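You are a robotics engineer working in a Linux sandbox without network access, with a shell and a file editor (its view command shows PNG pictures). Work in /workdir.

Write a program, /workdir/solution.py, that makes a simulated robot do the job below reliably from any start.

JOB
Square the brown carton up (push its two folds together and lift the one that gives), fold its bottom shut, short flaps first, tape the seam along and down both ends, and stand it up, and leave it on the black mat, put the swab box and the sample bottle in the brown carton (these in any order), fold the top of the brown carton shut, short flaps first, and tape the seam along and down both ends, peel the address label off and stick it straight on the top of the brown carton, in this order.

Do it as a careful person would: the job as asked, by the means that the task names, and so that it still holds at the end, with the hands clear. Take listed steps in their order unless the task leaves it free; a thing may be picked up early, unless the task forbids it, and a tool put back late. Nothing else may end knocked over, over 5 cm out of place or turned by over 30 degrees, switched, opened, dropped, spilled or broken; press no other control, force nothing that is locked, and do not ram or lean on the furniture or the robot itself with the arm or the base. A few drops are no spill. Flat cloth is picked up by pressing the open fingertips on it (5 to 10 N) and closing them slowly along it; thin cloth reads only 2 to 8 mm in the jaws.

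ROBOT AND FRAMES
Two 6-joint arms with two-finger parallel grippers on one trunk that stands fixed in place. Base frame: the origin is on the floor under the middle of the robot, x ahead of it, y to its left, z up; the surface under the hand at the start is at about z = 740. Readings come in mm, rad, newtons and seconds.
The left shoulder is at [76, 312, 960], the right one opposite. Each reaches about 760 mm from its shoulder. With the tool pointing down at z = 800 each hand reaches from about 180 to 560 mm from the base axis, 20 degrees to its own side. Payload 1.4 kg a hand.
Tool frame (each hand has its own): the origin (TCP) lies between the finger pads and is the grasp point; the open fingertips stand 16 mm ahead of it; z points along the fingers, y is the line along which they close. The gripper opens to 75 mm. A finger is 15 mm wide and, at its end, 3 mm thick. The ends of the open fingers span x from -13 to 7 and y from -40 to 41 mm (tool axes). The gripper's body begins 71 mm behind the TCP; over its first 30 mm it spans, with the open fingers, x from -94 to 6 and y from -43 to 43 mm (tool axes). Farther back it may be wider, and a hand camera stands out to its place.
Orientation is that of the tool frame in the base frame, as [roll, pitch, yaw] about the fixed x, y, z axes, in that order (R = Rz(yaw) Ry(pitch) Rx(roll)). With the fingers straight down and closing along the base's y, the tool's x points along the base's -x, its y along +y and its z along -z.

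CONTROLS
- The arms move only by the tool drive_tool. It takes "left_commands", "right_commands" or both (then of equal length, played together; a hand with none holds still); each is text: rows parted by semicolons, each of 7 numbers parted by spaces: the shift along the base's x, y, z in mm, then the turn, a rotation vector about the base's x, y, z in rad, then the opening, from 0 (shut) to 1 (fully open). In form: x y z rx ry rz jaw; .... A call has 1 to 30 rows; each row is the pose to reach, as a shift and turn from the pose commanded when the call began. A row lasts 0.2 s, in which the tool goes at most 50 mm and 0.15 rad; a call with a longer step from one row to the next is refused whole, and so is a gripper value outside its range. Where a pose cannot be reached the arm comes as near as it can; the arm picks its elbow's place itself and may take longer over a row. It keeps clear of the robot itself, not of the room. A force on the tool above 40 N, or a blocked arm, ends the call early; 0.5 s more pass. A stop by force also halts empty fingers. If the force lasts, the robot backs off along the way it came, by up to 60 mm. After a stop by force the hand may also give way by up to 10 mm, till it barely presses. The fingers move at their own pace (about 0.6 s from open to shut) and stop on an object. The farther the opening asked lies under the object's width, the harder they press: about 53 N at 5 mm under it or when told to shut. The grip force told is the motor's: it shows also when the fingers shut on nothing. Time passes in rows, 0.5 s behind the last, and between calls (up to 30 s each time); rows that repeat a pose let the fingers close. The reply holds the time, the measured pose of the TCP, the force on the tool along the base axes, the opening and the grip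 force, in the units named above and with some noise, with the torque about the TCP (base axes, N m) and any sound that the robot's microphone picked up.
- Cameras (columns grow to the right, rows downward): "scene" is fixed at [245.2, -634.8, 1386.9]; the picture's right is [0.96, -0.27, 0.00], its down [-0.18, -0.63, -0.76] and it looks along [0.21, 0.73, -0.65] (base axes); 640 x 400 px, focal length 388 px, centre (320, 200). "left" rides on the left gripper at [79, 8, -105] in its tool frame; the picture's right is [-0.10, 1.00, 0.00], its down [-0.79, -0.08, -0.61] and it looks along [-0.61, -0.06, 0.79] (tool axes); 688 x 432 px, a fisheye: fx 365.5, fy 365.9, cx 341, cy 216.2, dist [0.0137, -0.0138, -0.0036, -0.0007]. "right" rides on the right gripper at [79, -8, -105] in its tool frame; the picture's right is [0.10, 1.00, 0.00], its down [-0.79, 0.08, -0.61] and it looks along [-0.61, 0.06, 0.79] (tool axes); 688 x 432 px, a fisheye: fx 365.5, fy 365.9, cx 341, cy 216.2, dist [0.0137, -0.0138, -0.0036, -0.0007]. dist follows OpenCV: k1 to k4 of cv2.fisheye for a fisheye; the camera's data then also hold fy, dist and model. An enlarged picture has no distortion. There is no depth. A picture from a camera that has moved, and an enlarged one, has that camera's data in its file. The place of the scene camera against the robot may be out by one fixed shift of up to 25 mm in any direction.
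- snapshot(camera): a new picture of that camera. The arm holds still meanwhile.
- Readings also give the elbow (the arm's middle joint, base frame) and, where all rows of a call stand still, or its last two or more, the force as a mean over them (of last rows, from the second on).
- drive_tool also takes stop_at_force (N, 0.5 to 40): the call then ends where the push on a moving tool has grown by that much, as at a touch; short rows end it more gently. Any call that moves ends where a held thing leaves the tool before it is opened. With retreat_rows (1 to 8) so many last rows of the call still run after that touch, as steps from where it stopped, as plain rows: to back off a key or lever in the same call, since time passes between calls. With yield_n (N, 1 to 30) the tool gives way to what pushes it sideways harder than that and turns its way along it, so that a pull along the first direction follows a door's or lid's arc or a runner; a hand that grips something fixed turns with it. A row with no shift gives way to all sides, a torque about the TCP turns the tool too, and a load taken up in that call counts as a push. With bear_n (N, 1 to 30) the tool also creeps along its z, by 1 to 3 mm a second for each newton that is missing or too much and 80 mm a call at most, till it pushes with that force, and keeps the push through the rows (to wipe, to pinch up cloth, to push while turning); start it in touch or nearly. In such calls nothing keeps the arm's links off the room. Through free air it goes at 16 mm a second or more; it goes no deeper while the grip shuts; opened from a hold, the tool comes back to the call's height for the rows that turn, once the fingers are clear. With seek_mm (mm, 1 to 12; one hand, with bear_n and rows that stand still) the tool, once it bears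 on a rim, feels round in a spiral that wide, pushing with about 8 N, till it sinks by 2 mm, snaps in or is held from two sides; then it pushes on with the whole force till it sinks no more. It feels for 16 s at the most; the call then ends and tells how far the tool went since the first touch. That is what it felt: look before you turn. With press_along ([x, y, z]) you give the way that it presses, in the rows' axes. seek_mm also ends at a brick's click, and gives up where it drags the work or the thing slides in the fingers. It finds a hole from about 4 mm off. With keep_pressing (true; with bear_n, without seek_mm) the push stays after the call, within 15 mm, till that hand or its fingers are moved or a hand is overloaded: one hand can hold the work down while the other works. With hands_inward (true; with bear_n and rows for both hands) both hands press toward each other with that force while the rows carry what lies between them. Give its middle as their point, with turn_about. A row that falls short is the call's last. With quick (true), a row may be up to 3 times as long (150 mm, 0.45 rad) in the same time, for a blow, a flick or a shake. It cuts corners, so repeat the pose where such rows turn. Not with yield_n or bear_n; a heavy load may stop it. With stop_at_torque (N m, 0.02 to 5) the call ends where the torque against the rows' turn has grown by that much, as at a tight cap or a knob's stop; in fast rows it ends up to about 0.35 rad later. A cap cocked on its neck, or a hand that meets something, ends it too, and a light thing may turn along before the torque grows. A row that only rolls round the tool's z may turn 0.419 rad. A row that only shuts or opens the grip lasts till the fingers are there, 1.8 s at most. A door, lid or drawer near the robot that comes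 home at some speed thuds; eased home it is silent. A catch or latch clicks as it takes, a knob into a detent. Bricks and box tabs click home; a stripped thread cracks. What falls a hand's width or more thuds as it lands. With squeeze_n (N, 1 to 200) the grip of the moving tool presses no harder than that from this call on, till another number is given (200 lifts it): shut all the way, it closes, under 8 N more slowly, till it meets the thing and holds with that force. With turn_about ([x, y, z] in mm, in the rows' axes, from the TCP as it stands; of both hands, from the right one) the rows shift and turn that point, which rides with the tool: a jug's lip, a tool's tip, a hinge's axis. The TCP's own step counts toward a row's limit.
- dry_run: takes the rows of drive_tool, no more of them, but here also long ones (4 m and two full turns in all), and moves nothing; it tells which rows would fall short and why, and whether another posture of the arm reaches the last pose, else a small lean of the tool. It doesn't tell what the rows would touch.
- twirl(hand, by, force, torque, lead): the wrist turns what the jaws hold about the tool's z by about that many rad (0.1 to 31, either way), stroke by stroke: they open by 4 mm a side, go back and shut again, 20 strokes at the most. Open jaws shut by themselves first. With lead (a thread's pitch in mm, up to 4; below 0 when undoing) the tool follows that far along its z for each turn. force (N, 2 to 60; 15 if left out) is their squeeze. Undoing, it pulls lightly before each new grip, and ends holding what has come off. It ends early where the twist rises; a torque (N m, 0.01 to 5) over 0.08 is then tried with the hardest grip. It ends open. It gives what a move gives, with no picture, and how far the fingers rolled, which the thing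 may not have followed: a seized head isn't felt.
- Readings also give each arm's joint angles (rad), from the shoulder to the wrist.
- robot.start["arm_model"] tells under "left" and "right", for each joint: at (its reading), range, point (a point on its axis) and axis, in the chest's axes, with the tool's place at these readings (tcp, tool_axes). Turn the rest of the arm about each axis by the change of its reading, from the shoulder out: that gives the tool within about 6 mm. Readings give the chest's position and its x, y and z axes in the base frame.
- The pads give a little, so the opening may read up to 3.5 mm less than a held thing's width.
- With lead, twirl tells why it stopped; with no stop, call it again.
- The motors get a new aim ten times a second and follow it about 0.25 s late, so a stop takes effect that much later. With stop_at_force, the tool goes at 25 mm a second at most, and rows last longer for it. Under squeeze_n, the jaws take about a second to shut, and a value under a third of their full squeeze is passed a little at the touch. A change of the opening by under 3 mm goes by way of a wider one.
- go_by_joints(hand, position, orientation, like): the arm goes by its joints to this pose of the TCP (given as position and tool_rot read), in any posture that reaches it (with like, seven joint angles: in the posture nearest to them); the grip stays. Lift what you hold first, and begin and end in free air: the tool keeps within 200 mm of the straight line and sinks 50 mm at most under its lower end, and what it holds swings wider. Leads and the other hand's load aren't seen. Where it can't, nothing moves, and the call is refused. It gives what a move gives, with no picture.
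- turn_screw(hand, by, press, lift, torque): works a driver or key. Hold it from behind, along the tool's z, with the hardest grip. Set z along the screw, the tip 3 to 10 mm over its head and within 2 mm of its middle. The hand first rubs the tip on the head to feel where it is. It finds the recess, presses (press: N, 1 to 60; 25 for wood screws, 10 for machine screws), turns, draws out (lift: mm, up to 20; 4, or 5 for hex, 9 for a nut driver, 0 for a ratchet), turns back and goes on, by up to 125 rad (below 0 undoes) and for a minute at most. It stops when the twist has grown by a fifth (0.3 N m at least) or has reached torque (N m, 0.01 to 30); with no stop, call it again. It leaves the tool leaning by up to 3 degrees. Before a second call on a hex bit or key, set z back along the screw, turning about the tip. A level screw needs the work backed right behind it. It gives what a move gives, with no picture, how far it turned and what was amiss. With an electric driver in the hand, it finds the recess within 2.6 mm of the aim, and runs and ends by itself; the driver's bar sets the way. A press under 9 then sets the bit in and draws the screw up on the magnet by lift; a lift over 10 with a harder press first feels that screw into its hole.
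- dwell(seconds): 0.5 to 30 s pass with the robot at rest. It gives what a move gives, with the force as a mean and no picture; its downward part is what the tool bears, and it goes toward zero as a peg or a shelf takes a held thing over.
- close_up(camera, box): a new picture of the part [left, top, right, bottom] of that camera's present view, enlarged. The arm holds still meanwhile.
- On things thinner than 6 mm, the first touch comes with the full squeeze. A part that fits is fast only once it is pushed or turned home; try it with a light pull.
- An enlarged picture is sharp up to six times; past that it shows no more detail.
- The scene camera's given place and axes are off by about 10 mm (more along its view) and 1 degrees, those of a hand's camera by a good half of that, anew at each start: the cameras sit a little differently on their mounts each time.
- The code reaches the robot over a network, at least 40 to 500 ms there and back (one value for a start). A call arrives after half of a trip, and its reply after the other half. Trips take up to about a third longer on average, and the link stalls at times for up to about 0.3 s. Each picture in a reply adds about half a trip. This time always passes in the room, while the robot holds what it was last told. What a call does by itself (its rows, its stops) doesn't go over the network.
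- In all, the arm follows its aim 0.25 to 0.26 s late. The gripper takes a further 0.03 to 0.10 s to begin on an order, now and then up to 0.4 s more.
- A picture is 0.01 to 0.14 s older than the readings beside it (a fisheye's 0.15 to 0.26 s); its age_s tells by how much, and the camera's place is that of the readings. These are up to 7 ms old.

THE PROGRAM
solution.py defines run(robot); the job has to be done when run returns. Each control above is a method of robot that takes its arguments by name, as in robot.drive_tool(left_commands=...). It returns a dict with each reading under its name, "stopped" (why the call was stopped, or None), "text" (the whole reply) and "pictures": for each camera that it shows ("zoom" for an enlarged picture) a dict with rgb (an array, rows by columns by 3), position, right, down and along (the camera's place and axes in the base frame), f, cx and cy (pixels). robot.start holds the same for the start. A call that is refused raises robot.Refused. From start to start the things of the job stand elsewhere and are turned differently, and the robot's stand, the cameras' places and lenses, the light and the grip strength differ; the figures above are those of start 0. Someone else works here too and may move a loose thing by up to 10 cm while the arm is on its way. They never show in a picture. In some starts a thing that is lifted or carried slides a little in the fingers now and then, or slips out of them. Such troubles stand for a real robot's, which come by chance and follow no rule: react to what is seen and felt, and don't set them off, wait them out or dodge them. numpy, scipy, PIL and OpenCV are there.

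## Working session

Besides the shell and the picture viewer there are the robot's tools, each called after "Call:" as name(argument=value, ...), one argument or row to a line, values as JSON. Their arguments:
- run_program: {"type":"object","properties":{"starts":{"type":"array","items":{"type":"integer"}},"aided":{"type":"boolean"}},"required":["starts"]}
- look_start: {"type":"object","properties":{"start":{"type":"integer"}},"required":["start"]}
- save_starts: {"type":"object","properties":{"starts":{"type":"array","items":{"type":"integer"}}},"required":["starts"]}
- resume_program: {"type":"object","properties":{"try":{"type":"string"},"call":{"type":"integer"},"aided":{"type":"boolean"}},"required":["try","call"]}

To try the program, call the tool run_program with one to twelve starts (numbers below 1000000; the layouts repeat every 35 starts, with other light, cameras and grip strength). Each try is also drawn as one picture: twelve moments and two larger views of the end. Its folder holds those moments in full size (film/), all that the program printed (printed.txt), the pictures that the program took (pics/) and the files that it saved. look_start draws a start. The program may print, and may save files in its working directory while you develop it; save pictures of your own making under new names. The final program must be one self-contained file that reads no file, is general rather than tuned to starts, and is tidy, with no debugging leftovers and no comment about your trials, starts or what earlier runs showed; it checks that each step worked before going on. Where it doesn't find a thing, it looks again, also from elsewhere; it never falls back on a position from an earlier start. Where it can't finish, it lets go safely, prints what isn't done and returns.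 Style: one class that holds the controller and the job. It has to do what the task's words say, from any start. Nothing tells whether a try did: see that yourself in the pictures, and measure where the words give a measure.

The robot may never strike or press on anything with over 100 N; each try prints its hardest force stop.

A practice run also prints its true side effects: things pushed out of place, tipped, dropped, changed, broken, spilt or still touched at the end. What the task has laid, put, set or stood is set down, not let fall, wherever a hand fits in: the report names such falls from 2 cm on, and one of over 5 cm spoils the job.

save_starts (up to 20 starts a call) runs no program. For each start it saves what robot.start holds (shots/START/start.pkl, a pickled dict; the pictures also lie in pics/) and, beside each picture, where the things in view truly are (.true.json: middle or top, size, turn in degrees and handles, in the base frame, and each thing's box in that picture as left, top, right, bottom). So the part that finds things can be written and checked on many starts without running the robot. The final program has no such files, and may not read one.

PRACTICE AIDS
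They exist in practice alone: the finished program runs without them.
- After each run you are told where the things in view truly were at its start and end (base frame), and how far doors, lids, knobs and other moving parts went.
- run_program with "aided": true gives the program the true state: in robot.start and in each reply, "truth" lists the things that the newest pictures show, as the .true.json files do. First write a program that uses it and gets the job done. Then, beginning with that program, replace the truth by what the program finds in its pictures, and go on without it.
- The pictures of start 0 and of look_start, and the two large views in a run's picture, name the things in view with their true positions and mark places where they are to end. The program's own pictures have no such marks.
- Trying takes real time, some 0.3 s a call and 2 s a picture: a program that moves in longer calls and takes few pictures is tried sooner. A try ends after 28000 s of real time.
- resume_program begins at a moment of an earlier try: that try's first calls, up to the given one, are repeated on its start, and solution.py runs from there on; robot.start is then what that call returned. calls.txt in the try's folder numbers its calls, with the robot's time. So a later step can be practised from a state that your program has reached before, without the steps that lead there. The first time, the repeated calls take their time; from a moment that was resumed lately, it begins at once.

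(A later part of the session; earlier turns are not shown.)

Call:
run_program(
  starts=[187,188,190,191,193,195,197,199,200,202,206,209],
)

```text
start 187: the program ran to its end; ended at 1180 s after 504 calls; force stops 0; side effects: none; picture: runs/111_start187/film.png
truly, at the start (base frame, mm): brown carton middle [498.0, -83.0, 744.0], turned -78.0 degrees; black mat top [485.0, -100.0, 742.0], turned -90.0 degrees; swab box middle [372.0, 77.0, 762.0], turned -97.0 degrees; brown carton inside top [454.0, -92.0, 815.0], turned -78.0 degrees; sample bottle middle [485.0, 178.0, 777.0], turned -139.0 degrees; address label middle [627.0, 179.0, 815.0], turned -101.0 degrees; brown carton left bottom flap middle [411.0, -71.0, 750.0], turned to 0.0 degrees (shut 90.0, open 0.0); brown carton front bottom flap middle [413.0, -101.0, 744.0], turned to 0.0 degrees (shut 90.0, open 0.0); brown carton back bottom flap middle [443.0, -238.0, 753.0], turned to 0.0 degrees (shut 90.0, open 0.0); brown carton left wall middle [491.0, -53.0, 750.0], turned to 2.0 degrees (shut 90.0, open 0.0); brown carton back wall middle [527.0, -219.0, 753.0], turned to 178.0 degrees (shut 90.0, open 0.0); brown carton left top flap middle [572.0, -36.0, 750.0], turned to 0.0 degrees (shut 90.0, open 0.0); brown carton front top flap middle [582.0, -64.0, 744.0], turned to 0.0 degrees (shut 90.0, open 0.0); brown carton back top flap middle [612.0, -201.0, 753.0], turned to 0.0 degrees (shut 90.0, open 0.0); label feeder middle [653.0, 174.0, 777.0], turned -101.0 degrees; red tape gun middle [543.0, -400.0, 769.0], turned 10.0 degrees
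truly, at the end (base frame, mm): brown carton middle [516.0, -76.0, 794.0], turned -89.0 degrees; address label middle [444.0, -78.0, 847.0], turned -179.0 degrees; brown carton right top flap middle [445.0, -145.0, 840.0], turned to 91.7 degrees (shut 90.0, open 0.0); brown carton right wall middle [446.0, -180.0, 794.0], turned to 88.5 degrees (shut 90.0, open 0.0); brown carton back top flap middle [408.0, -81.0, 845.0], turned to 90.4 degrees (shut 90.0, open 0.0); brown carton back wall middle [373.0, -81.0, 794.0], turned to 91.5 degrees (shut 90.0, open 0.0); brown carton front top flap middle [481.0, -76.0, 845.0], turned to 90.3 degrees (shut 90.0, open 0.0); red tape gun middle [539.0, -402.0, 769.0], turned 10.0 degrees; green tea towel middle [458.0, -576.0, 757.0]; brown carton left top flap middle [444.0, -12.0, 841.0], turned to 90.4 degrees (shut 90.0, open 0.0); brown carton left wall middle [443.0, 23.0, 794.0], turned to 88.5 degrees (shut 90.0, open 0.0)
truly, parts that move: brown carton left bottom flap turns from 90 (shut) to 0 (open) degrees: 0 at the start, 0 to 149.4 on the way, 89.7 at the end; brown carton front bottom flap turns from 90 (shut) to 0 (open) degrees: 0 at the start, 0 to 90.4 on the way, 90 at the end; brown carton back bottom flap turns from 90 (shut) to 0 (open) degrees: 0 at the start, 0 to 90.4 on the way, 90 at the end; brown carton left wall turns from 90 (shut) to 0 (open) degrees: 2 at the start, 2 to 135 on the way, 88.5 at the end; brown carton back wall turns from 90 (shut) to 0 (open) degrees: 178 at the start, 45 to 178 on the way, 91.5 at the end; brown carton left top flap turns from 90 (shut) to 0 (open) degrees: 0 at the start, -1.4 to 136.4 on the way, 90.4 at the end; brown carton front top flap turns from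 90 (shut) to 0 (open) degrees: 0 at the start, -1.2 to 90.5 on the way, 90.3 at the end; brown carton back top flap turns from 90 (shut) to 0 (open) degrees: 0 at the start, -0.9 to 90.5 on the way, 90.4 at the end

start 188: the program ran to its end; ended at 1116 s after 504 calls; force stops 0; side effects: none; picture: runs/111_start188/film.png
truly, at the start (base frame, mm): brown carton middle [445.0, -35.0, 744.0], turned -81.0 degrees; black mat top [435.0, -50.0, 742.0], turned -90.0 degrees; swab box middle [464.0, 232.0, 760.0], turned 136.0 degrees; brown carton inside top [401.0, -42.0, 815.0], turned -81.0 degrees; sample bottle middle [365.0, 214.0, 777.0], turned -14.0 degrees; address label middle [597.0, 224.0, 815.0], turned -92.0 degrees; brown carton back bottom flap middle [381.0, -186.0, 753.0], turned to 0.0 degrees (shut 90.0, open 0.0); brown carton front bottom flap middle [360.0, -48.0, 744.0], turned to 0.0 degrees (shut 90.0, open 0.0); brown carton left bottom flap middle [359.0, -18.0, 750.0], turned to 0.0 degrees (shut 90.0, open 0.0); brown carton right bottom flap middle [389.0, -215.0, 746.0], turned to -0.0 degrees (shut 90.0, open 0.0); brown carton back wall middle [466.0, -173.0, 753.0], turned to 178.0 degrees (shut 90.0, open 0.0); brown carton left wall middle [441.0, -5.0, 750.0], turned to 2.0 degrees (shut 90.0, open 0.0); brown carton right wall middle [471.0, -203.0, 746.0], turned to 2.0 degrees (shut 90.0, open 0.0); brown carton back top flap middle [552.0, -160.0, 753.0], turned to 0.0 degrees (shut 90.0, open 0.0); brown carton front top flap middle [531.0, -22.0, 744.0], turned to 0.0 degrees (shut 90.0, open 0.0); brown carton left top flap middle [522.0, 7.0, 750.0], turned to 0.0 degrees (shut 90.0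, open 0.0)
truly, at the end (base frame, mm): brown carton middle [518.0, -61.0, 794.0], turned -85.0 degrees; address label middle [445.0, -73.0, 847.0], turned -175.0 degrees; brown carton right top flap middle [451.0, -137.0, 840.0], turned to 91.9 degrees (shut 90.0, open 0.0); brown carton right wall middle [456.0, -173.0, 794.0], turned to 87.2 degrees (shut 90.0, open 0.0); brown carton back top flap middle [411.0, -78.0, 845.0], turned to 90.3 degrees (shut 90.0, open 0.0); red tape gun middle [459.0, -359.0, 769.0], turned 9.0 degrees; brown carton back wall middle [376.0, -81.0, 794.0], turned to 92.8 degrees (shut 90.0, open 0.0); green tea towel middle [408.0, -526.0, 757.0]; brown carton front top flap middle [483.0, -65.0, 845.0], turned to 90.3 degrees (shut 90.0, open 0.0); brown carton left top flap middle [443.0, -5.0, 841.0], turned to 90.0 degrees (shut 90.0, open 0.0); brown carton left wall middle [438.0, 30.0, 794.0], turned to 87.2 degrees (shut 90.0, open 0.0)
truly, parts that move: brown carton back bottom flap turns from 90 (shut) to 0 (open) degrees: 0 at the start, -1.5 to 90.3 on the way, 90 at the end; brown carton front bottom flap turns from 90 (shut) to 0 (open) degrees: 0 at the start, -1.5 to 90.4 on the way, 90 at the end; brown carton left bottom flap turns from 90 (shut) to 0 (open) degrees: 0 at the start, 0 to 148.8 on the way, 89.7 at the end; brown carton right bottom flap turns from 90 (shut) to 0 (open) degrees: -0 at the start, -0 to 148.8 on the way, 89.7 at the end; brown carton back wall turns from 90 (shut) to 0 (open) degrees: 178 at the start, 45 to 178 on the way, 92.8 at the end; brown carton left wall turns from 90 (shut) to 0 (open) degrees: 2 at the start, 2 to 135 on the way, 87.2 at the end; brown carton right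 wall turns from 90 (shut) to 0 (open) degrees: 2 at the start, 2 to 135 on the way, 87.2 at the end; brown carton back top flap turns from 90 (shut) to 0 (open) degrees: 0 at the start, -0.7 to 90.4 on the way, 90.3 at the end

start 190: the program ran to its end; ended at 1331 s after 536 calls; force stops 0; side effects: none; picture: runs/111_start190/film.png
truly, at the start (base frame, mm): brown carton middle [427.0, -36.0, 744.0], turned -81.0 degrees; black mat top [485.0, 0.0, 742.0], turned -90.0 degrees; swab box middle [504.0, 291.0, 760.0], turned -150.0 degrees; brown carton inside top [383.0, -43.0, 815.0], turned -81.0 degrees; sample bottle middle [384.0, 235.0, 777.0], turned 72.0 degrees; address label middle [635.0, 279.0, 815.0], turned -91.0 degrees; brown carton left bottom flap middle [341.0, -19.0, 750.0], turned to 0.0 degrees (shut 90.0, open 0.0); brown carton front bottom flap middle [342.0, -49.0, 744.0], turned to 0.0 degrees (shut 90.0, open 0.0); brown carton back bottom flap middle [363.0, -188.0, 753.0], turned to 0.0 degrees (shut 90.0, open 0.0); brown carton left wall middle [422.0, -6.0, 750.0], turned to 2.0 degrees (shut 90.0, open 0.0); brown carton back wall middle [448.0, -175.0, 753.0], turned to 178.0 degrees (shut 90.0, open 0.0); brown carton left top flap middle [504.0, 6.0, 750.0], turned to 0.0 degrees (shut 90.0, open 0.0); brown carton front top flap middle [512.0, -23.0, 744.0], turned to 0.0 degrees (shut 90.0, open 0.0); brown carton back top flap middle [534.0, -161.0, 753.0], turned to 0.0 degrees (shut 90.0, open 0.0); label feeder middle [661.0, 278.0, 777.0], turned -91.0 degrees
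truly, at the end (base frame, mm): brown carton middle [538.0, -59.0, 794.0], turned -88.0 degrees; address label middle [464.0, -67.0, 847.0], turned -177.0 degrees; brown carton right wall middle [470.0, -166.0, 794.0], turned to 87.2 degrees (shut 90.0, open 0.0); brown carton back top flap middle [430.0, -69.0, 845.0], turned to 90.3 degrees (shut 90.0, open 0.0); green tea towel middle [458.0, -476.0, 757.0]; brown carton back wall middle [394.0, -71.0, 794.0], turned to 92.8 degrees (shut 90.0, open 0.0); brown carton front top flap middle [502.0, -60.0, 845.0], turned to 90.3 degrees (shut 90.0, open 0.0); brown carton left wall middle [462.0, 37.0, 794.0], turned to 87.2 degrees (shut 90.0, open 0.0); red tape gun middle [568.0, -324.0, 769.0], turned 5.0 degrees; brown carton left top flap middle [465.0, 2.0, 841.0], turned to 90.0 degrees (shut 90.0, open 0.0)
truly, parts that move: brown carton left bottom flap turns from 90 (shut) to 0 (open) degrees: 0 at the start, 0 to 150.7 on the way, 89.7 at the end; brown carton front bottom flap turns from 90 (shut) to 0 (open) degrees: 0 at the start, 0 to 90.4 on the way, 90 at the end; brown carton back bottom flap turns from 90 (shut) to 0 (open) degrees: 0 at the start, 0 to 90.3 on the way, 90 at the end; brown carton left wall turns from 90 (shut) to 0 (open) degrees: 2 at the start, 2 to 135 on the way, 87.2 at the end; brown carton back wall turns from 90 (shut) to 0 (open) degrees: 178 at the start, 45 to 178 on the way, 92.8 at the end; brown carton left top flap turns from 90 (shut) to 0 (open) degrees: 0 at the start, -1.4 to 136.4 on the way, 90 at the end; brown carton front top flap turns from 90 (shut) to 0 (open) degrees: 0 at the start, -0.9 to 90.4 on the way, 90.3 at the end; brown carton back top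 flap turns from 90 (shut) to 0 (open) degrees: 0 at the start, -0.2 to 90.4 on the way, 90.3 at the end
Trouble: a move was cut short: stopped in row 6 (left hand): the held thing left the tool; the commanded pose is now the measured one

start 191: the program ran to its end; ended at 1161 s after 545 calls; force stops 0; side effects: none; picture: runs/111_start191/film.png
truly, at the start (base frame, mm): brown carton middle [540.0, -203.0, 744.0], turned -116.0 degrees; black mat top [535.0, -150.0, 742.0], turned -90.0 degrees; swab box middle [542.0, 165.0, 760.0], turned 166.0 degrees; brown carton inside top [500.0, -184.0, 815.0], turned -116.0 degrees; sample bottle middle [485.0, 79.0, 777.0], turned -141.0 degrees; address label middle [705.0, 113.0, 815.0], turned -101.0 degrees; brown carton back bottom flap middle [402.0, -292.0, 753.0], turned to 0.0 degrees (shut 90.0, open 0.0); brown carton right bottom flap middle [392.0, -321.0, 746.0], turned to -0.0 degrees (shut 90.0, open 0.0); brown carton back wall middle [480.0, -330.0, 753.0], turned to 178.0 degrees (shut 90.0, open 0.0); brown carton right wall middle [467.0, -357.0, 746.0], turned to 2.0 degrees (shut 90.0, open 0.0); brown carton front bottom flap middle [462.0, -166.0, 744.0], turned to 0.0 degrees (shut 90.0, open 0.0); brown carton left bottom flap middle [479.0, -141.0, 750.0], turned to 0.0 degrees (shut 90.0, open 0.0); brown carton left wall middle [553.0, -176.0, 750.0], turned to 2.0 degrees (shut 90.0, open 0.0); brown carton back top flap middle [558.0, -367.0, 753.0], turned to 0.0 degrees (shut 90.0, open 0.0); brown carton right top flap middle [541.0, -392.0, 746.0], turned to -0.0 degrees (shut 90.0, open 0.0); brown carton front top flap middle [618.0, -240.0, 744.0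], turned to 0.0 degrees (shut 90.0, open 0.0)
truly, at the end (base frame, mm): brown carton middle [563.0, -86.0, 794.0], turned -90.0 degrees; address label middle [489.0, -88.0, 847.0], turned 179.0 degrees; brown carton right top flap middle [489.0, -156.0, 840.0], turned to 91.4 degrees (shut 90.0, open 0.0); brown carton right wall middle [491.0, -191.0, 794.0], turned to 87.2 degrees (shut 90.0, open 0.0); brown carton back top flap middle [455.0, -93.0, 845.0], turned to 90.3 degrees (shut 90.0, open 0.0); brown carton back wall middle [419.0, -93.0, 794.0], turned to 92.8 degrees (shut 90.0, open 0.0); brown carton front top flap middle [527.0, -86.0, 845.0], turned to 90.3 degrees (shut 90.0, open 0.0); brown carton left top flap middle [492.0, -23.0, 841.0], turned to 90.0 degrees (shut 90.0, open 0.0)
truly, parts that move: brown carton back bottom flap turns from 90 (shut) to 0 (open) degrees: 0 at the start, 0 to 90.4 on the way, 90 at the end; brown carton right bottom flap turns from 90 (shut) to 0 (open) degrees: -0 at the start, -0 to 152.7 on the way, 89.7 at the end; brown carton back wall turns from 90 (shut) to 0 (open) degrees: 178 at the start, 45 to 178 on the way, 92.8 at the end; brown carton right wall turns from 90 (shut) to 0 (open) degrees: 2 at the start, 2 to 135 on the way, 87.2 at the end; brown carton front bottom flap turns from 90 (shut) to 0 (open) degrees: 0 at the start, 0 to 90.4 on the way, 90 at the end; brown carton left bottom flap turns from 90 (shut) to 0 (open) degrees: 0 at the start, -0.4 to 150.2 on the way, 89.7 at the end; brown carton left wall turns from 90 (shut) to 0 (open) degrees: 2 at the start, 2 to 135 on the way, 87.2 at the end; brown carton back top flap turns from 90 (shut) to 0 (open) degrees: 0 at the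 start, 0 to 90.4 on the way, 90.3 at the end
Trouble: a move was cut short: stopped in row 7 (left hand): the held thing left the tool; the commanded pose is now the measured one

start 193: the program ran to its end; ended at 1120 s after 516 calls; force stops 0; side effects: none; picture: runs/111_start193/film.png
truly, at the start (base frame, mm): brown carton middle [357.0, -27.0, 744.0], turned -99.0 degrees; black mat top [335.0, -50.0, 742.0], turned -90.0 degrees; swab box middle [367.0, 223.0, 760.0], turned 3.0 degrees; brown carton inside top [313.0, -19.0, 815.0], turned -99.0 degrees; sample bottle middle [246.0, 220.0, 777.0], turned 87.0 degrees; address label middle [526.0, 211.0, 815.0], turned -89.0 degrees; brown carton back bottom flap middle [249.0, -150.0, 753.0], turned to 0.0 degrees (shut 90.0, open 0.0); brown carton left bottom flap middle [281.0, 17.0, 750.0], turned to 0.0 degrees (shut 90.0, open 0.0); brown carton back wall middle [334.0, -165.0, 753.0], turned to 178.0 degrees (shut 90.0, open 0.0); brown carton front bottom flap middle [272.0, -12.0, 744.0], turned to 0.0 degrees (shut 90.0, open 0.0); brown carton left wall middle [362.0, 3.0, 750.0], turned to 2.0 degrees (shut 90.0, open 0.0); brown carton back top flap middle [420.0, -179.0, 753.0], turned to 0.0 degrees (shut 90.0, open 0.0); brown carton left top flap middle [444.0, -10.0, 750.0], turned to 0.0 degrees (shut 90.0, open 0.0); brown carton front top flap middle [442.0, -41.0, 744.0], turned to 0.0 degrees (shut 90.0, open 0.0); label feeder middle [552.0, 211.0, 777.0], turned -89.0 degrees; red tape gun middle [364.0, -346.0, 769.0], turned 10.0 degrees
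truly, at the end (base frame, mm): brown carton middle [458.0, -98.0, 794.0], turned -90.0 degrees; black mat top [335.0, -50.0, 742.0], turned -90.0 degrees; address label middle [384.0, -104.0, 847.0], turned -180.0 degrees; brown carton right top flap middle [385.0, -167.0, 841.0], turned to 90.0 degrees (shut 90.0, open 0.0); red tape gun middle [359.0, -346.0, 769.0], turned 11.0 degrees; brown carton right wall middle [386.0, -203.0, 794.0], turned to 87.4 degrees (shut 90.0, open 0.0); brown carton back top flap middle [350.0, -104.0, 845.0], turned to 90.3 degrees (shut 90.0, open 0.0); brown carton back wall middle [315.0, -104.0, 794.0], turned to 92.6 degrees (shut 90.0, open 0.0); green tea towel middle [308.0, -526.0, 757.0]; brown carton front top flap middle [423.0, -98.0, 845.0], turned to 90.3 degrees (shut 90.0, open 0.0); brown carton left top flap middle [388.0, -35.0, 841.0], turned to 90.0 degrees (shut 90.0, open 0.0); label feeder middle [552.0, 211.0, 777.0], turned -89.0 degrees; brown carton left wall middle [386.0, 1.0, 794.0], turned to 87.4 degrees (shut 90.0, open 0.0)
truly, parts that move: brown carton back bottom flap turns from 90 (shut) to 0 (open) degrees: 0 at the start, 0 to 90.3 on the way, 90 at the end; brown carton left bottom flap turns from 90 (shut) to 0 (open) degrees: 0 at the start, 0 to 149.9 on the way, 89.7 at the end; brown carton back wall turns from 90 (shut) to 0 (open) degrees: 178 at the start, 45 to 178 on the way, 92.6 at the end; brown carton front bottom flap turns from 90 (shut) to 0 (open) degrees: 0 at the start, 0 to 90.4 on the way, 90 at the end; brown carton left wall turns from 90 (shut) to 0 (open) degrees: 2 at the start, 2 to 135 on the way, 87.4 at the end; brown carton back top flap turns from 90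 (shut) to 0 (open) degrees: 0 at the start, -1.6 to 90.4 on the way, 90.3 at the end; brown carton left top flap turns from 90 (shut) to 0 (open) degrees: 0 at the start, -1.4 to 136.4 on the way, 90 at the end; brown carton front top flap turns from 90 (shut) to 0 (open) degrees: 0 at the start, -2.6 to 90.4 on the way, 90.3 at the end

start 195: the program ran to its end; ended at 1236 s after 501 calls; force stops 0; side effects: none; picture: runs/111_start195/film.png
truly, at the start (base frame, mm): brown carton middle [428.0, -27.0, 744.0], turned -68.0 degrees; black mat top [435.0, -50.0, 742.0], turned -90.0 degrees; swab box middle [400.0, 251.0, 760.0], turned 17.0 degrees; brown carton inside top [386.0, -44.0, 815.0], turned -68.0 degrees; sample bottle middle [501.0, 178.0, 777.0], turned -93.0 degrees; address label middle [619.0, 213.0, 815.0], turned -105.0 degrees; brown carton left bottom flap middle [340.0, -30.0, 750.0], turned to 0.0 degrees (shut 90.0, open 0.0); brown carton front bottom flap middle [348.0, -59.0, 744.0], turned to 0.0 degrees (shut 90.0, open 0.0); brown carton left wall middle [417.0, 1.0, 750.0], turned to 2.0 degrees (shut 90.0, open 0.0); brown carton back bottom flap middle [399.0, -189.0, 753.0], turned to 0.0 degrees (shut 90.0, open 0.0); brown carton back wall middle [480.0, -157.0, 753.0], turned to 178.0 degrees (shut 90.0, open 0.0); brown carton left top flap middle [493.0, 32.0, 750.0], turned to 0.0 degrees (shut 90.0, open 0.0); brown carton front top flap middle [508.0, 5.0, 744.0], turned to 0.0 degrees (shut 90.0, open 0.0); brown carton back top flap middle [560.0, -125.0, 753.0], turned to 0.0 degrees (shut 90.0, open 0.0); label feeder middle [644.0, 206.0, 777.0], turned -105.0 degrees; red tape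 gun middle [481.0, -371.0, 769.0], turned 4.0 degrees
truly, at the end (base frame, mm): address label middle [447.0, -62.0, 847.0], turned -174.0 degrees; brown carton right top flap middle [455.0, -126.0, 841.0], turned to 90.7 degrees (shut 90.0, open 0.0); brown carton right wall middle [458.0, -161.0, 794.0], turned to 88.5 degrees (shut 90.0, open 0.0); red tape gun middle [476.0, -369.0, 769.0], turned 5.0 degrees; brown carton back top flap middle [414.0, -65.0, 845.0], turned to 90.3 degrees (shut 90.0, open 0.0); green tea towel middle [408.0, -526.0, 757.0]; brown carton back wall middle [378.0, -68.0, 794.0], turned to 91.5 degrees (shut 90.0, open 0.0); brown carton front top flap middle [486.0, -55.0, 845.0], turned to 90.3 degrees (shut 90.0, open 0.0); brown carton left wall middle [441.0, 42.0, 794.0], turned to 88.5 degrees (shut 90.0, open 0.0); brown carton left top flap middle [445.0, 6.0, 841.0], turned to 90.0 degrees (shut 90.0, open 0.0)
truly, parts that move: brown carton left bottom flap turns from 90 (shut) to 0 (open) degrees: 0 at the start, 0 to 149 on the way, 89.7 at the end; brown carton front bottom flap turns from 90 (shut) to 0 (open) degrees: 0 at the start, 0 to 90.4 on the way, 90 at the end; brown carton left wall turns from 90 (shut) to 0 (open) degrees: 2 at the start, 2 to 135 on the way, 88.5 at the end; brown carton back bottom flap turns from 90 (shut) to 0 (open) degrees: 0 at the start, 0 to 90.4 on the way, 90 at the end; brown carton back wall turns from 90 (shut) to 0 (open) degrees: 178 at the start, 45 to 178 on the way, 91.5 at the end; brown carton left top flap turns from 90 (shut) to 0 (open) degrees: 0 at the start, -1.6 to 136.4 on the way, 90 at the end; brown carton front top flap turns from 90 (shut) to 0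 (open) degrees: 0 at the start, -0.8 to 90.4 on the way, 90.3 at the end; brown carton back top flap turns from 90 (shut) to 0 (open) degrees: 0 at the start, 0 to 90.4 on the way, 90.3 at the end
Trouble: a move was cut short: stopped in row 8 (left hand): the held thing left the tool; the commanded pose is now the measured one

start 197: the program ran to its end; ended at 1210 s after 538 calls; force stops 0; side effects: none; picture: runs/111_start197/film.png
truly, at the start (base frame, mm): brown carton middle [380.0, 70.0, 744.0], turned -90.0 degrees; black mat top [385.0, 0.0, 742.0], turned -90.0 degrees; swab box middle [383.0, 231.0, 760.0], turned -176.0 degrees; brown carton inside top [335.0, 70.0, 815.0], turned -90.0 degrees; sample bottle middle [256.0, 332.0, 777.0], turned -107.0 degrees; address label middle [540.0, 275.0, 815.0], turned -90.0 degrees; brown carton back bottom flap middle [294.0, -70.0, 753.0], turned to 0.0 degrees (shut 90.0, open 0.0); brown carton right bottom flap middle [298.0, -100.0, 746.0], turned to -0.0 degrees (shut 90.0, open 0.0); brown carton back wall middle [380.0, -70.0, 753.0], turned to 178.0 degrees (shut 90.0, open 0.0); brown carton front bottom flap middle [294.0, 70.0, 744.0], turned to 0.0 degrees (shut 90.0, open 0.0); brown carton left bottom flap middle [298.0, 100.0, 750.0], turned to 0.0 degrees (shut 90.0, open 0.0); brown carton right wall middle [380.0, -100.0, 746.0], turned to 2.0 degrees (shut 90.0, open 0.0); brown carton left wall middle [380.0, 100.0, 750.0], turned to 2.0 degrees (shut 90.0, open 0.0); brown carton back top flap middle [466.0, -70.0, 753.0], turned to 0.0 degrees (shut 90.0, open 0.0); brown carton right top flap middle [462.0, -100.0, 746.0], turned to -0.0 degrees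 (shut 90.0, open 0.0); brown carton front top flap middle [466.0, 70.0, 744.0], turned to 0.0 degrees (shut 90.0, open 0.0)
truly, at the end (base frame, mm): brown carton middle [503.0, -55.0, 794.0], turned -86.0 degrees; black mat top [385.0, 0.0, 742.0], turned -90.0 degrees; address label middle [432.0, -64.0, 847.0], turned -176.0 degrees; green tea towel middle [358.0, -476.0, 757.0]; red tape gun middle [408.0, -297.0, 769.0], turned 10.0 degrees; brown carton right top flap middle [434.0, -128.0, 841.0], turned to 90.0 degrees (shut 90.0, open 0.0); brown carton right wall middle [437.0, -164.0, 794.0], turned to 87.6 degrees (shut 90.0, open 0.0); brown carton back top flap middle [395.0, -67.0, 845.0], turned to 90.3 degrees (shut 90.0, open 0.0); brown carton back wall middle [360.0, -70.0, 794.0], turned to 92.4 degrees (shut 90.0, open 0.0); brown carton front top flap middle [467.0, -57.0, 845.0], turned to 90.1 degrees (shut 90.0, open 0.0); brown carton left wall middle [425.0, 39.0, 794.0], turned to 87.6 degrees (shut 90.0, open 0.0); label feeder middle [566.0, 275.0, 777.0], turned -90.0 degrees; brown carton left top flap middle [428.0, 4.0, 841.0], turned to 90.0 degrees (shut 90.0, open 0.0); red cloth middle [327.0, -662.0, 757.0]
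truly, parts that move: brown carton back bottom flap turns from 90 (shut) to 0 (open) degrees: 0 at the start, -1.2 to 90.4 on the way, 90 at the end; brown carton right bottom flap turns from 90 (shut) to 0 (open) degrees: -0 at the start, -0 to 151.4 on the way, 89.7 at the end; brown carton back wall turns from 90 (shut) to 0 (open) degrees: 178 at the start, 45 to 178 on the way, 92.4 at the end; brown carton front bottom flap turns from 90 (shut) to 0 (open) degrees: 0 at the start, 0 to 90.4 on the way, 90 at the end; brown carton left bottom flap turns from 90 (shut) to 0 (open) degrees: 0 at the start, -0.4 to 154.6 on the way, 89.7 at the end; brown carton right wall turns from 90 (shut) to 0 (open) degrees: 2 at the start, 2 to 135 on the way, 87.6 at the end; brown carton left wall turns from 90 (shut) to 0 (open) degrees: 2 at the start, 2 to 135 on the way, 87.6 at the end; brown carton back top flap turns from 90 (shut) to 0 (open) degrees: 0 at the start, -0.6 to 90.4 on the way, 90.3 at the end
Trouble: a move was cut short: stopped in row 2 (left hand): the held thing left the tool; the commanded pose is now the measured one

start 199: the program ran to its end; ended at 1289 s after 598 calls; force stops 2, the hardest at 52 N; side effects: none; picture: runs/111_start199/film.png
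truly, at the start (base frame, mm): brown carton middle [399.0, 90.0, 744.0], turned -98.0 degrees; black mat top [385.0, 50.0, 742.0], turned -90.0 degrees; swab box middle [399.0, 324.0, 760.0], turned 91.0 degrees; brown carton inside top [355.0, 97.0, 815.0], turned -98.0 degrees; sample bottle middle [316.0, 306.0, 777.0], turned -113.0 degrees; address label middle [488.0, 331.0, 815.0], turned -88.0 degrees; brown carton back bottom flap middle [293.0, -36.0, 753.0], turned to 0.0 degrees (shut 90.0, open 0.0); brown carton back wall middle [379.0, -48.0, 753.0], turned to 178.0 degrees (shut 90.0, open 0.0); brown carton front bottom flap middle [313.0, 103.0, 744.0], turned to 0.0 degrees (shut 90.0, open 0.0); brown carton left bottom flap middle [322.0, 132.0, 750.0], turned to 0.0 degrees (shut 90.0, open 0.0); label feeder middle [514.0, 332.0, 777.0], turned -88.0 degrees; brown carton left wall middle [403.0, 120.0, 750.0], turned to 2.0 degrees (shut 90.0, open 0.0); brown carton back top flap middle [464.0, -61.0, 753.0], turned to 0.0 degrees (shut 90.0, open 0.0); brown carton front top flap middle [484.0, 78.0, 744.0], turned to 0.0 degrees (shut 90.0, open 0.0); brown carton left top flap middle [485.0, 108.0, 750.0], turned to 0.0 degrees (shut 90.0, open 0.0); red tape gun middle [495.0, -274.0, 769.0], turned 3.0 degrees
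truly, at the end (base frame, mm): brown carton middle [504.0, -11.0, 794.0], turned -89.0 degrees; black mat top [385.0, 50.0, 742.0], turned -90.0 degrees; address label middle [431.0, -16.0, 847.0], turned -179.0 degrees; green tea towel middle [358.0, -426.0, 757.0]; brown carton right top flap middle [432.0, -81.0, 841.0], turned to 90.0 degrees (shut 90.0, open 0.0); brown carton right wall middle [434.0, -117.0, 794.0], turned to 87.2 degrees (shut 90.0, open 0.0); label feeder middle [514.0, 332.0, 777.0], turned -88.0 degrees; red tape gun middle [493.0, -277.0, 769.0], turned 3.0 degrees; brown carton left wall middle [431.0, 87.0, 794.0], turned to 87.2 degrees (shut 90.0, open 0.0); brown carton left top flap middle [433.0, 51.0, 841.0], turned to 89.9 degrees (shut 90.0, open 0.0); brown carton back top flap middle [397.0, -19.0, 845.0], turned to 90.3 degrees (shut 90.0, open 0.0); red cloth middle [327.0, -612.0, 757.0]; brown carton back wall middle [361.0, -19.0, 794.0], turned to 92.8 degrees (shut 90.0, open 0.0); brown carton front top flap middle [469.0, -11.0, 845.0], turned to 90.3 degrees (shut 90.0, open 0.0); blue cloth middle [484.0, -589.0, 757.0]
truly, parts that move: brown carton back bottom flap turns from 90 (shut) to 0 (open) degrees: 0 at the start, -1.1 to 90.3 on the way, 90 at the end; brown carton back wall turns from 90 (shut) to 0 (open) degrees: 178 at the start, 45 to 178 on the way, 92.8 at the end; brown carton front bottom flap turns from 90 (shut) to 0 (open) degrees: 0 at the start, -0.7 to 90.4 on the way, 90 at the end; brown carton left bottom flap turns from 90 (shut) to 0 (open) degrees: 0 at the start, 0 to 151.3 on the way, 89.7 at the end; brown carton left wall turns from 90 (shut) to 0 (open) degrees: 2 at the start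, 2 to 135 on the way, 87.2 at the end; brown carton back top flap turns from 90 (shut) to 0 (open) degrees: 0 at the start, -0.6 to 90.4 on the way, 90.3 at the end; brown carton front top flap turns from 90 (shut) to 0 (open) degrees: 0 at the start, -0.3 to 90.4 on the way, 90.3 at the end; brown carton left top flap turns from 90 (shut) to 0 (open) degrees: 0 at the start, -1.1 to 136.4 on the way, 89.9 at the end
Trouble: a move was cut short: stopped in row 5 (right hand): the force on the tool passed its limit at 44 N (the readings are from after the stop); the commanded pose is now the measured one
Trouble: a move was cut short: stopped in row 4 (right hand): the force on the tool passed its limit at 52 N (the readings are from after the stop); the commanded pose is now the measured one

start 200: the program ran to its end; ended at 1166 s after 530 calls; force stops 0; side effects: none; picture: runs/111_start200/film.png
truly, at the start (base frame, mm): brown carton middle [453.0, -125.0, 744.0], turned -79.0 degrees; black mat top [485.0, -150.0, 742.0], turned -90.0 degrees; swab box middle [427.0, 145.0, 760.0], turned -136.0 degrees; brown carton inside top [410.0, -133.0, 815.0], turned -79.0 degrees; sample bottle middle [659.0, -56.0, 777.0], turned -168.0 degrees; address label middle [604.0, 120.0, 815.0], turned -102.0 degrees; brown carton left bottom flap middle [367.0, -111.0, 750.0], turned to 0.0 degrees (shut 90.0, open 0.0); brown carton front bottom flap middle [369.0, -141.0, 744.0], turned to 0.0 degrees (shut 90.0, open 0.0); brown carton back bottom flap middle [396.0, -279.0, 753.0], turned to 0.0 degrees (shut 90.0, open 0.0); brown carton left wall middle [448.0, -95.0, 750.0], turned to 2.0 degrees (shut 90.0, open 0.0); brown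 carton back wall middle [480.0, -262.0, 753.0], turned to 178.0 degrees (shut 90.0, open 0.0); brown carton left top flap middle [529.0, -79.0, 750.0], turned to 0.0 degrees (shut 90.0, open 0.0); brown carton front top flap middle [538.0, -108.0, 744.0], turned to 0.0 degrees (shut 90.0, open 0.0); brown carton back top flap middle [565.0, -245.0, 753.0], turned to 0.0 degrees (shut 90.0, open 0.0); red tape gun middle [512.0, -437.0, 769.0], turned 9.0 degrees
truly, at the end (base frame, mm): brown carton middle [516.0, -75.0, 794.0], turned -88.0 degrees; address label middle [445.0, -79.0, 847.0], turned -177.0 degrees; brown carton right top flap middle [445.0, -145.0, 841.0], turned to 90.6 degrees (shut 90.0, open 0.0); brown carton right wall middle [447.0, -180.0, 794.0], turned to 88.4 degrees (shut 90.0, open 0.0); brown carton back top flap middle [408.0, -82.0, 845.0], turned to 90.3 degrees (shut 90.0, open 0.0); brown carton back wall middle [372.0, -83.0, 794.0], turned to 91.6 degrees (shut 90.0, open 0.0); brown carton front top flap middle [480.0, -76.0, 845.0], turned to 90.3 degrees (shut 90.0, open 0.0); red tape gun middle [511.0, -433.0, 769.0], turned 10.0 degrees; brown carton left top flap middle [443.0, -12.0, 841.0], turned to 90.0 degrees (shut 90.0, open 0.0); brown carton left wall middle [441.0, 23.0, 794.0], turned to 88.4 degrees (shut 90.0, open 0.0); green tea towel middle [458.0, -626.0, 757.0]
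truly, parts that move: brown carton left bottom flap turns from 90 (shut) to 0 (open) degrees: 0 at the start, 0 to 150.5 on the way, 89.7 at the end; brown carton front bottom flap turns from 90 (shut) to 0 (open) degrees: 0 at the start, 0 to 90.4 on the way, 90 at the end; brown carton back bottom flap turns from 90 (shut) to 0 (open) degrees: 0 at the start, -0.1 to 90.4 on the way, 90 at the end; brown carton left wall turns from 90 (shut) to 0 (open) degrees: 2 at the start, 2 to 135 on the way, 88.4 at the end; brown carton back wall turns from 90 (shut) to 0 (open) degrees: 178 at the start, 45 to 178 on the way, 91.6 at the end; brown carton left top flap turns from 90 (shut) to 0 (open) degrees: 0 at the start, -1.2 to 136.3 on the way, 90 at the end; brown carton front top flap turns from 90 (shut) to 0 (open) degrees: 0 at the start, -1 to 90.5 on the way, 90.3 at the end; brown carton back top flap turns from 90 (shut) to 0 (open) degrees: 0 at the start, -0.2 to 90.4 on the way, 90.3 at the end
Trouble: a move was cut short: stopped in row 3 (left hand): the held thing left the tool; the commanded pose is now the measured one

start 202: the program ran to its end; ended at 1214 s after 574 calls; force stops 2, the hardest at 49 N; side effects: lab label is still touched; picture: runs/111_start202/film.png
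truly, at the start (base frame, mm): brown carton middle [474.0, -26.0, 744.0], turned -79.0 degrees; black mat top [435.0, -50.0, 742.0], turned -90.0 degrees; swab box middle [466.0, 238.0, 760.0], turned -100.0 degrees; brown carton inside top [431.0, -35.0, 815.0], turned -79.0 degrees; sample bottle middle [342.0, 246.0, 777.0], turned 4.0 degrees; address label middle [560.0, 222.0, 815.0], turned -101.0 degrees; brown carton left bottom flap middle [388.0, -13.0, 750.0], turned to 0.0 degrees (shut 90.0, open 0.0); brown carton front bottom flap middle [390.0, -43.0, 744.0], turned to 0.0 degrees (shut 90.0, open 0.0); brown carton back bottom flap middle [417.0, -180.0, 753.0], turned to 0.0 degrees (shut 90.0, open 0.0); brown carton left wall middle [468.0, 3.0, 750.0], turned to 2.0 degrees (shut 90.0, open 0.0); brown carton right bottom flap middle [427.0, -209.0, 746.0], turned to -0.0 degrees (shut 90.0, open 0.0); label feeder middle [586.0, 217.0, 777.0], turned -101.0 degrees; brown carton back wall middle [502.0, -163.0, 753.0], turned to 178.0 degrees (shut 90.0, open 0.0); brown carton left top flap middle [549.0, 19.0, 750.0], turned to 0.0 degrees (shut 90.0, open 0.0); brown carton front top flap middle [559.0, -9.0, 744.0], turned to 0.0 degrees (shut 90.0, open 0.0); brown carton back top flap middle [586.0, -147.0, 753.0], turned to 0.0 degrees (shut 90.0, open 0.0)
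truly, at the end (base frame, mm): address label middle [197.0, 375.0, 992.0], turned 121.0 degrees; brown carton right top flap middle [453.0, -138.0, 841.0], turned to 90.1 degrees (shut 90.0, open 0.0); red tape gun middle [459.0, -352.0, 769.0], turned 11.0 degrees; brown carton right wall middle [459.0, -173.0, 794.0], turned to 87.2 degrees (shut 90.0, open 0.0); brown carton back top flap middle [413.0, -78.0, 845.0], turned to 90.4 degrees (shut 90.0, open 0.0); brown carton back wall middle [377.0, -82.0, 794.0], turned to 92.8 degrees (shut 90.0, open 0.0); green tea towel middle [408.0, -526.0, 757.0]; brown carton front top flap middle [484.0, -65.0, 845.0], turned to 90.3 degrees (shut 90.0, open 0.0); brown carton left wall middle [438.0, 30.0, 794.0], turned to 87.2 degrees (shut 90.0, open 0.0); brown carton left top flap middle [443.0, -6.0, 841.0], turned to 90.2 degrees (shut 90.0, open 0.0); label feeder middle [586.0, 217.0, 777.0], turned -100.0 degrees
truly, parts that move: brown carton left bottom flap turns from 90 (shut) to 0 (open) degrees: 0 at the start, 0 to 151.1 on the way, 89.7 at the end; brown carton front bottom flap turns from 90 (shut) to 0 (open) degrees: 0 at the start, 0 to 90.4 on the way, 90 at the end; brown carton back bottom flap turns from 90 (shut) to 0 (open) degrees: 0 at the start, 0 to 90.3 on the way, 90 at the end; brown carton left wall turns from 90 (shut) to 0 (open) degrees: 2 at the start, 2 to 135 on the way, 87.2 at the end; brown carton right bottom flap turns from 90 (shut) to 0 (open) degrees: -0 at the start, -0 to 151.2 on the way, 89.7 at the end; brown carton back wall turns from 90 (shut) to 0 (open) degrees: 178 at the start, 45 to 178 on the way, 92.8 at the end; brown carton left top flap turns from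 90 (shut) to 0 (open) degrees: 0 at the start, -0.2 to 136.4 on the way, 90.2 at the end; brown carton front top flap turns from 90 (shut) to 0 (open) degrees: 0 at the start, -1.1 to 90.4 on the way, 90.3 at the end
Trouble: a move was cut short: stopped in row 3 (left hand): the force on the tool passed its limit at 40 N (the readings are from after the stop); the commanded pose is now the measured one
Trouble: the left camera finds no free view
Trouble: a move was cut short: stopped in row 10 (left hand): the force on the tool passed its limit at 49 N (the readings are from after the stop); the commanded pose is now the measured one
Trouble: the left hand cannot reach its next pose
Trouble: the left hand cannot reach its next pose
Not done: stick the label on

start 206: the program ran to its end; ended at 1270 s after 594 calls; force stops 0; side effects: none; picture: runs/111_start206/film.png
truly, at the start (base frame, mm): brown carton middle [325.0, 64.0, 744.0], turned -89.0 degrees; black mat top [335.0, 50.0, 742.0], turned -90.0 degrees; swab box middle [420.0, 348.0, 760.0], turned -89.0 degrees; brown carton inside top [281.0, 63.0, 815.0], turned -89.0 degrees; sample bottle middle [231.0, 352.0, 777.0], turned -145.0 degrees; address label middle [519.0, 306.0, 815.0], turned -81.0 degrees; brown carton back bottom flap middle [242.0, -78.0, 753.0], turned to 0.0 degrees (shut 90.0, open 0.0); brown carton back wall middle [329.0, -76.0, 753.0], turned to 178.0 degrees (shut 90.0, open 0.0); brown carton front bottom flap middle [239.0, 62.0, 744.0], turned to 0.0 degrees (shut 90.0, open 0.0); brown carton left bottom flap middle [242.0, 92.0, 750.0], turned to 0.0 degrees (shut 90.0, open 0.0); brown carton left wall middle [324.0, 94.0, 750.0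], turned to 2.0 degrees (shut 90.0, open 0.0); brown carton back top flap middle [415.0, -74.0, 753.0], turned to 0.0 degrees (shut 90.0, open 0.0); brown carton front top flap middle [411.0, 66.0, 744.0], turned to 0.0 degrees (shut 90.0, open 0.0); brown carton left top flap middle [407.0, 96.0, 750.0], turned to 0.0 degrees (shut 90.0, open 0.0); red tape gun middle [371.0, -248.0, 769.0], turned 14.0 degrees; label feeder middle [545.0, 310.0, 777.0], turned -81.0 degrees
truly, at the end (base frame, mm): brown carton middle [455.0, -14.0, 794.0], turned -90.0 degrees; black mat top [335.0, 50.0, 742.0], turned -90.0 degrees; address label middle [384.0, -19.0, 847.0], turned -179.0 degrees; green tea towel middle [308.0, -426.0, 757.0]; red tape gun middle [371.0, -249.0, 769.0], turned 15.0 degrees; brown carton right wall middle [384.0, -117.0, 794.0], turned to 89.2 degrees (shut 90.0, open 0.0); brown carton right top flap middle [383.0, -82.0, 841.0], turned to 90.0 degrees (shut 90.0, open 0.0); brown carton left wall middle [382.0, 86.0, 794.0], turned to 89.2 degrees (shut 90.0, open 0.0); brown carton left top flap middle [383.0, 51.0, 841.0], turned to 90.0 degrees (shut 90.0, open 0.0); brown carton back top flap middle [347.0, -17.0, 845.0], turned to 90.3 degrees (shut 90.0, open 0.0); red cloth middle [277.0, -612.0, 757.0]; brown carton back wall middle [311.0, -17.0, 794.0], turned to 90.8 degrees (shut 90.0, open 0.0); label feeder middle [545.0, 310.0, 777.0], turned -81.0 degrees; brown carton front top flap middle [419.0, -14.0, 845.0], turned to 90.3 degrees (shut 90.0, open 0.0); blue cloth middle [434.0, -589.0, 757.0]; short divider middle [533.0, -570.0, 771.0], turned -90.0 degrees
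truly, parts that move: brown carton back bottom flap turns from 90 (shut) to 0 (open) degrees: 0 at the start, -0.7 to 90.3 on the way, 90 at the end; brown carton back wall turns from 90 (shut) to 0 (open) degrees: 178 at the start, 45 to 178 on the way, 90.8 at the end; brown carton front bottom flap turns from 90 (shut) to 0 (open) degrees: 0 at the start, -0.8 to 90.4 on the way, 90 at the end; brown carton left bottom flap turns from 90 (shut) to 0 (open) degrees: 0 at the start, 0 to 150.8 on the way, 89.7 at the end; brown carton left wall turns from 90 (shut) to 0 (open) degrees: 2 at the start, 2 to 135 on the way, 89.2 at the end; brown carton back top flap turns from 90 (shut) to 0 (open) degrees: 0 at the start, -1.4 to 90.4 on the way, 90.3 at the end; brown carton front top flap turns from 90 (shut) to 0 (open) degrees: 0 at the start, -3.2 to 90.4 on the way, 90.3 at the end; brown carton left top flap turns from 90 (shut) to 0 (open) degrees: 0 at the start, 0 to 136.4 on the way, 90 at the end
Trouble: a move was cut short: stopped in row 3 (left hand): the held thing left the tool; the commanded pose is now the measured one

start 209: the program ran to its end; ended at 705 s after 319 calls; force stops 0; side effects: none; picture: runs/111_start209/film.png
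truly, at the start (base frame, mm): black mat top [485.0, 50.0, 742.0], turned -90.0 degrees; swab box middle [510.0, 328.0, 760.0], turned 146.0 degrees; brown carton inside top [496.0, 139.0, 815.0], turned -97.0 degrees; sample bottle middle [389.0, 319.0, 777.0], turned -112.0 degrees; address label middle [635.0, 328.0, 815.0], turned -87.0 degrees; brown carton back bottom flap middle [438.0, 5.0, 753.0], turned to 0.0 degrees (shut 90.0, open 0.0); brown carton right bottom flap middle [438.0, -25.0, 746.0], turned to -0.0 degrees (shut 90.0, open 0.0); brown carton left bottom flap middle [462.0, 174.0, 750.0], turned to 0.0 degrees (shut 90.0, open 0.0); brown carton front bottom flap middle [454.0, 144.0, 744.0], turned to 0.0 degrees (shut 90.0, open 0.0); brown carton back wall middle [524.0, -5.0, 753.0], turned to 178.0 degrees (shut 90.0, open 0.0); brown carton right wall middle [520.0, -35.0, 746.0], turned to 2.0 degrees (shut 90.0, open 0.0); brown carton left wall middle [544.0, 164.0, 750.0], turned to 2.0 degrees (shut 90.0, open 0.0); label feeder middle [661.0, 329.0, 777.0], turned -87.0 degrees; brown carton right top flap middle [602.0, -44.0, 746.0], turned to -0.0 degrees (shut 90.0, open 0.0); brown carton back top flap middle [609.0, -15.0, 753.0], turned to 0.0 degrees (shut 90.0, open 0.0); brown carton left top flap middle [626.0, 154.0, 750.0], turned to 0.0 degrees (shut 90.0, open 0.0)
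truly, at the end (base frame, mm): brown carton middle [421.0, -41.0, 863.0], turned -78.0 degrees; black mat top [485.0, 50.0, 742.0], turned -90.0 degrees; swab box middle [489.0, 359.0, 760.0], turned 112.0 degrees; brown carton inside top [492.0, -26.0, 908.0], turned -78.0 degrees; sample bottle middle [389.0, 319.0, 777.0], turned -112.0 degrees; address label middle [635.0, 328.0, 815.0], turned -87.0 degrees; green tea towel middle [458.0, -426.0, 757.0]; brown carton front bottom flap middle [449.0, -35.0, 936.0], turned to 52.3 degrees (shut 90.0, open 0.0); brown carton right wall middle [513.0, -129.0, 863.0], turned to 87.2 degrees (shut 90.0, open 0.0); brown carton right bottom flap middle [507.0, -94.0, 911.0], turned to 88.8 degrees (shut 90.0, open 0.0); brown carton left wall middle [471.0, 70.0, 863.0], turned to 87.2 degrees (shut 90.0, open 0.0); red tape gun middle [552.0, -312.0, 767.0], turned 104.0 degrees; brown carton left bottom flap middle [477.0, 35.0, 910.0], turned to 90.2 degrees (shut 90.0, open 0.0); brown carton right top flap middle [513.0, -129.0, 781.0], turned to 0.3 degrees (shut 90.0, open 0.0); brown carton front top flap middle [422.0, -41.0, 777.0], turned to 0.5 degrees (shut 90.0, open 0.0); brown carton left top flap middle [471.0, 70.0, 781.0], turned to 0.4 degrees (shut 90.0, open 0.0)
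truly, parts that move: brown carton back bottom flap turns from 90 (shut) to 0 (open) degrees: 0 at the start, 0 to 87.7 on the way, 50.5 at the end; brown carton right bottom flap turns from 90 (shut) to 0 (open) degrees: -0 at the start, -0 to 148.8 on the way, 88.8 at the end; brown carton left bottom flap turns from 90 (shut) to 0 (open) degrees: 0 at the start, 0 to 151.2 on the way, 90.2 at the end; brown carton front bottom flap turns from 90 (shut) to 0 (open) degrees: 0 at the start, 0 to 90.3 on the way, 52.3 at the end; brown carton back wall turns from 90 (shut) to 0 (open) degrees: 178 at the start, 45 to 178 on the way, 92.8 at the end; brown carton right wall turns from 90 (shut) to 0 (open) degrees: 2 at the start, 2 to 135 on the way, 87.2 at the end; brown carton left wall turns from 90 (shut) to 0 (open) degrees: 2 at the start, 2 to 135 on the way, 87.2 at the end; brown carton right top flap turns from 90 (shut) to 0 (open) degrees: -0 at the start, -0 to 0.4 on the way, 0.3 at the end
Trouble: a move was cut short: stopped in row 1 (right hand): the held thing left the tool; the commanded pose is now the measured one
Trouble: the gun is not in sight
Trouble: the gun is not in sight
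Trouble: the gun is not in sight
Trouble: the gun is not in sight
Trouble: the gun is not in sight
Trouble: the gun is not in sight
Not done: fold and tape the long bottom flaps; stand the carton up; put the swab box in; put the sample bottle in; slide the carton back; fold the short top flaps; fold and tape the long top flaps; leave the carton on the mat; put the tape gun back; stick the label on
```

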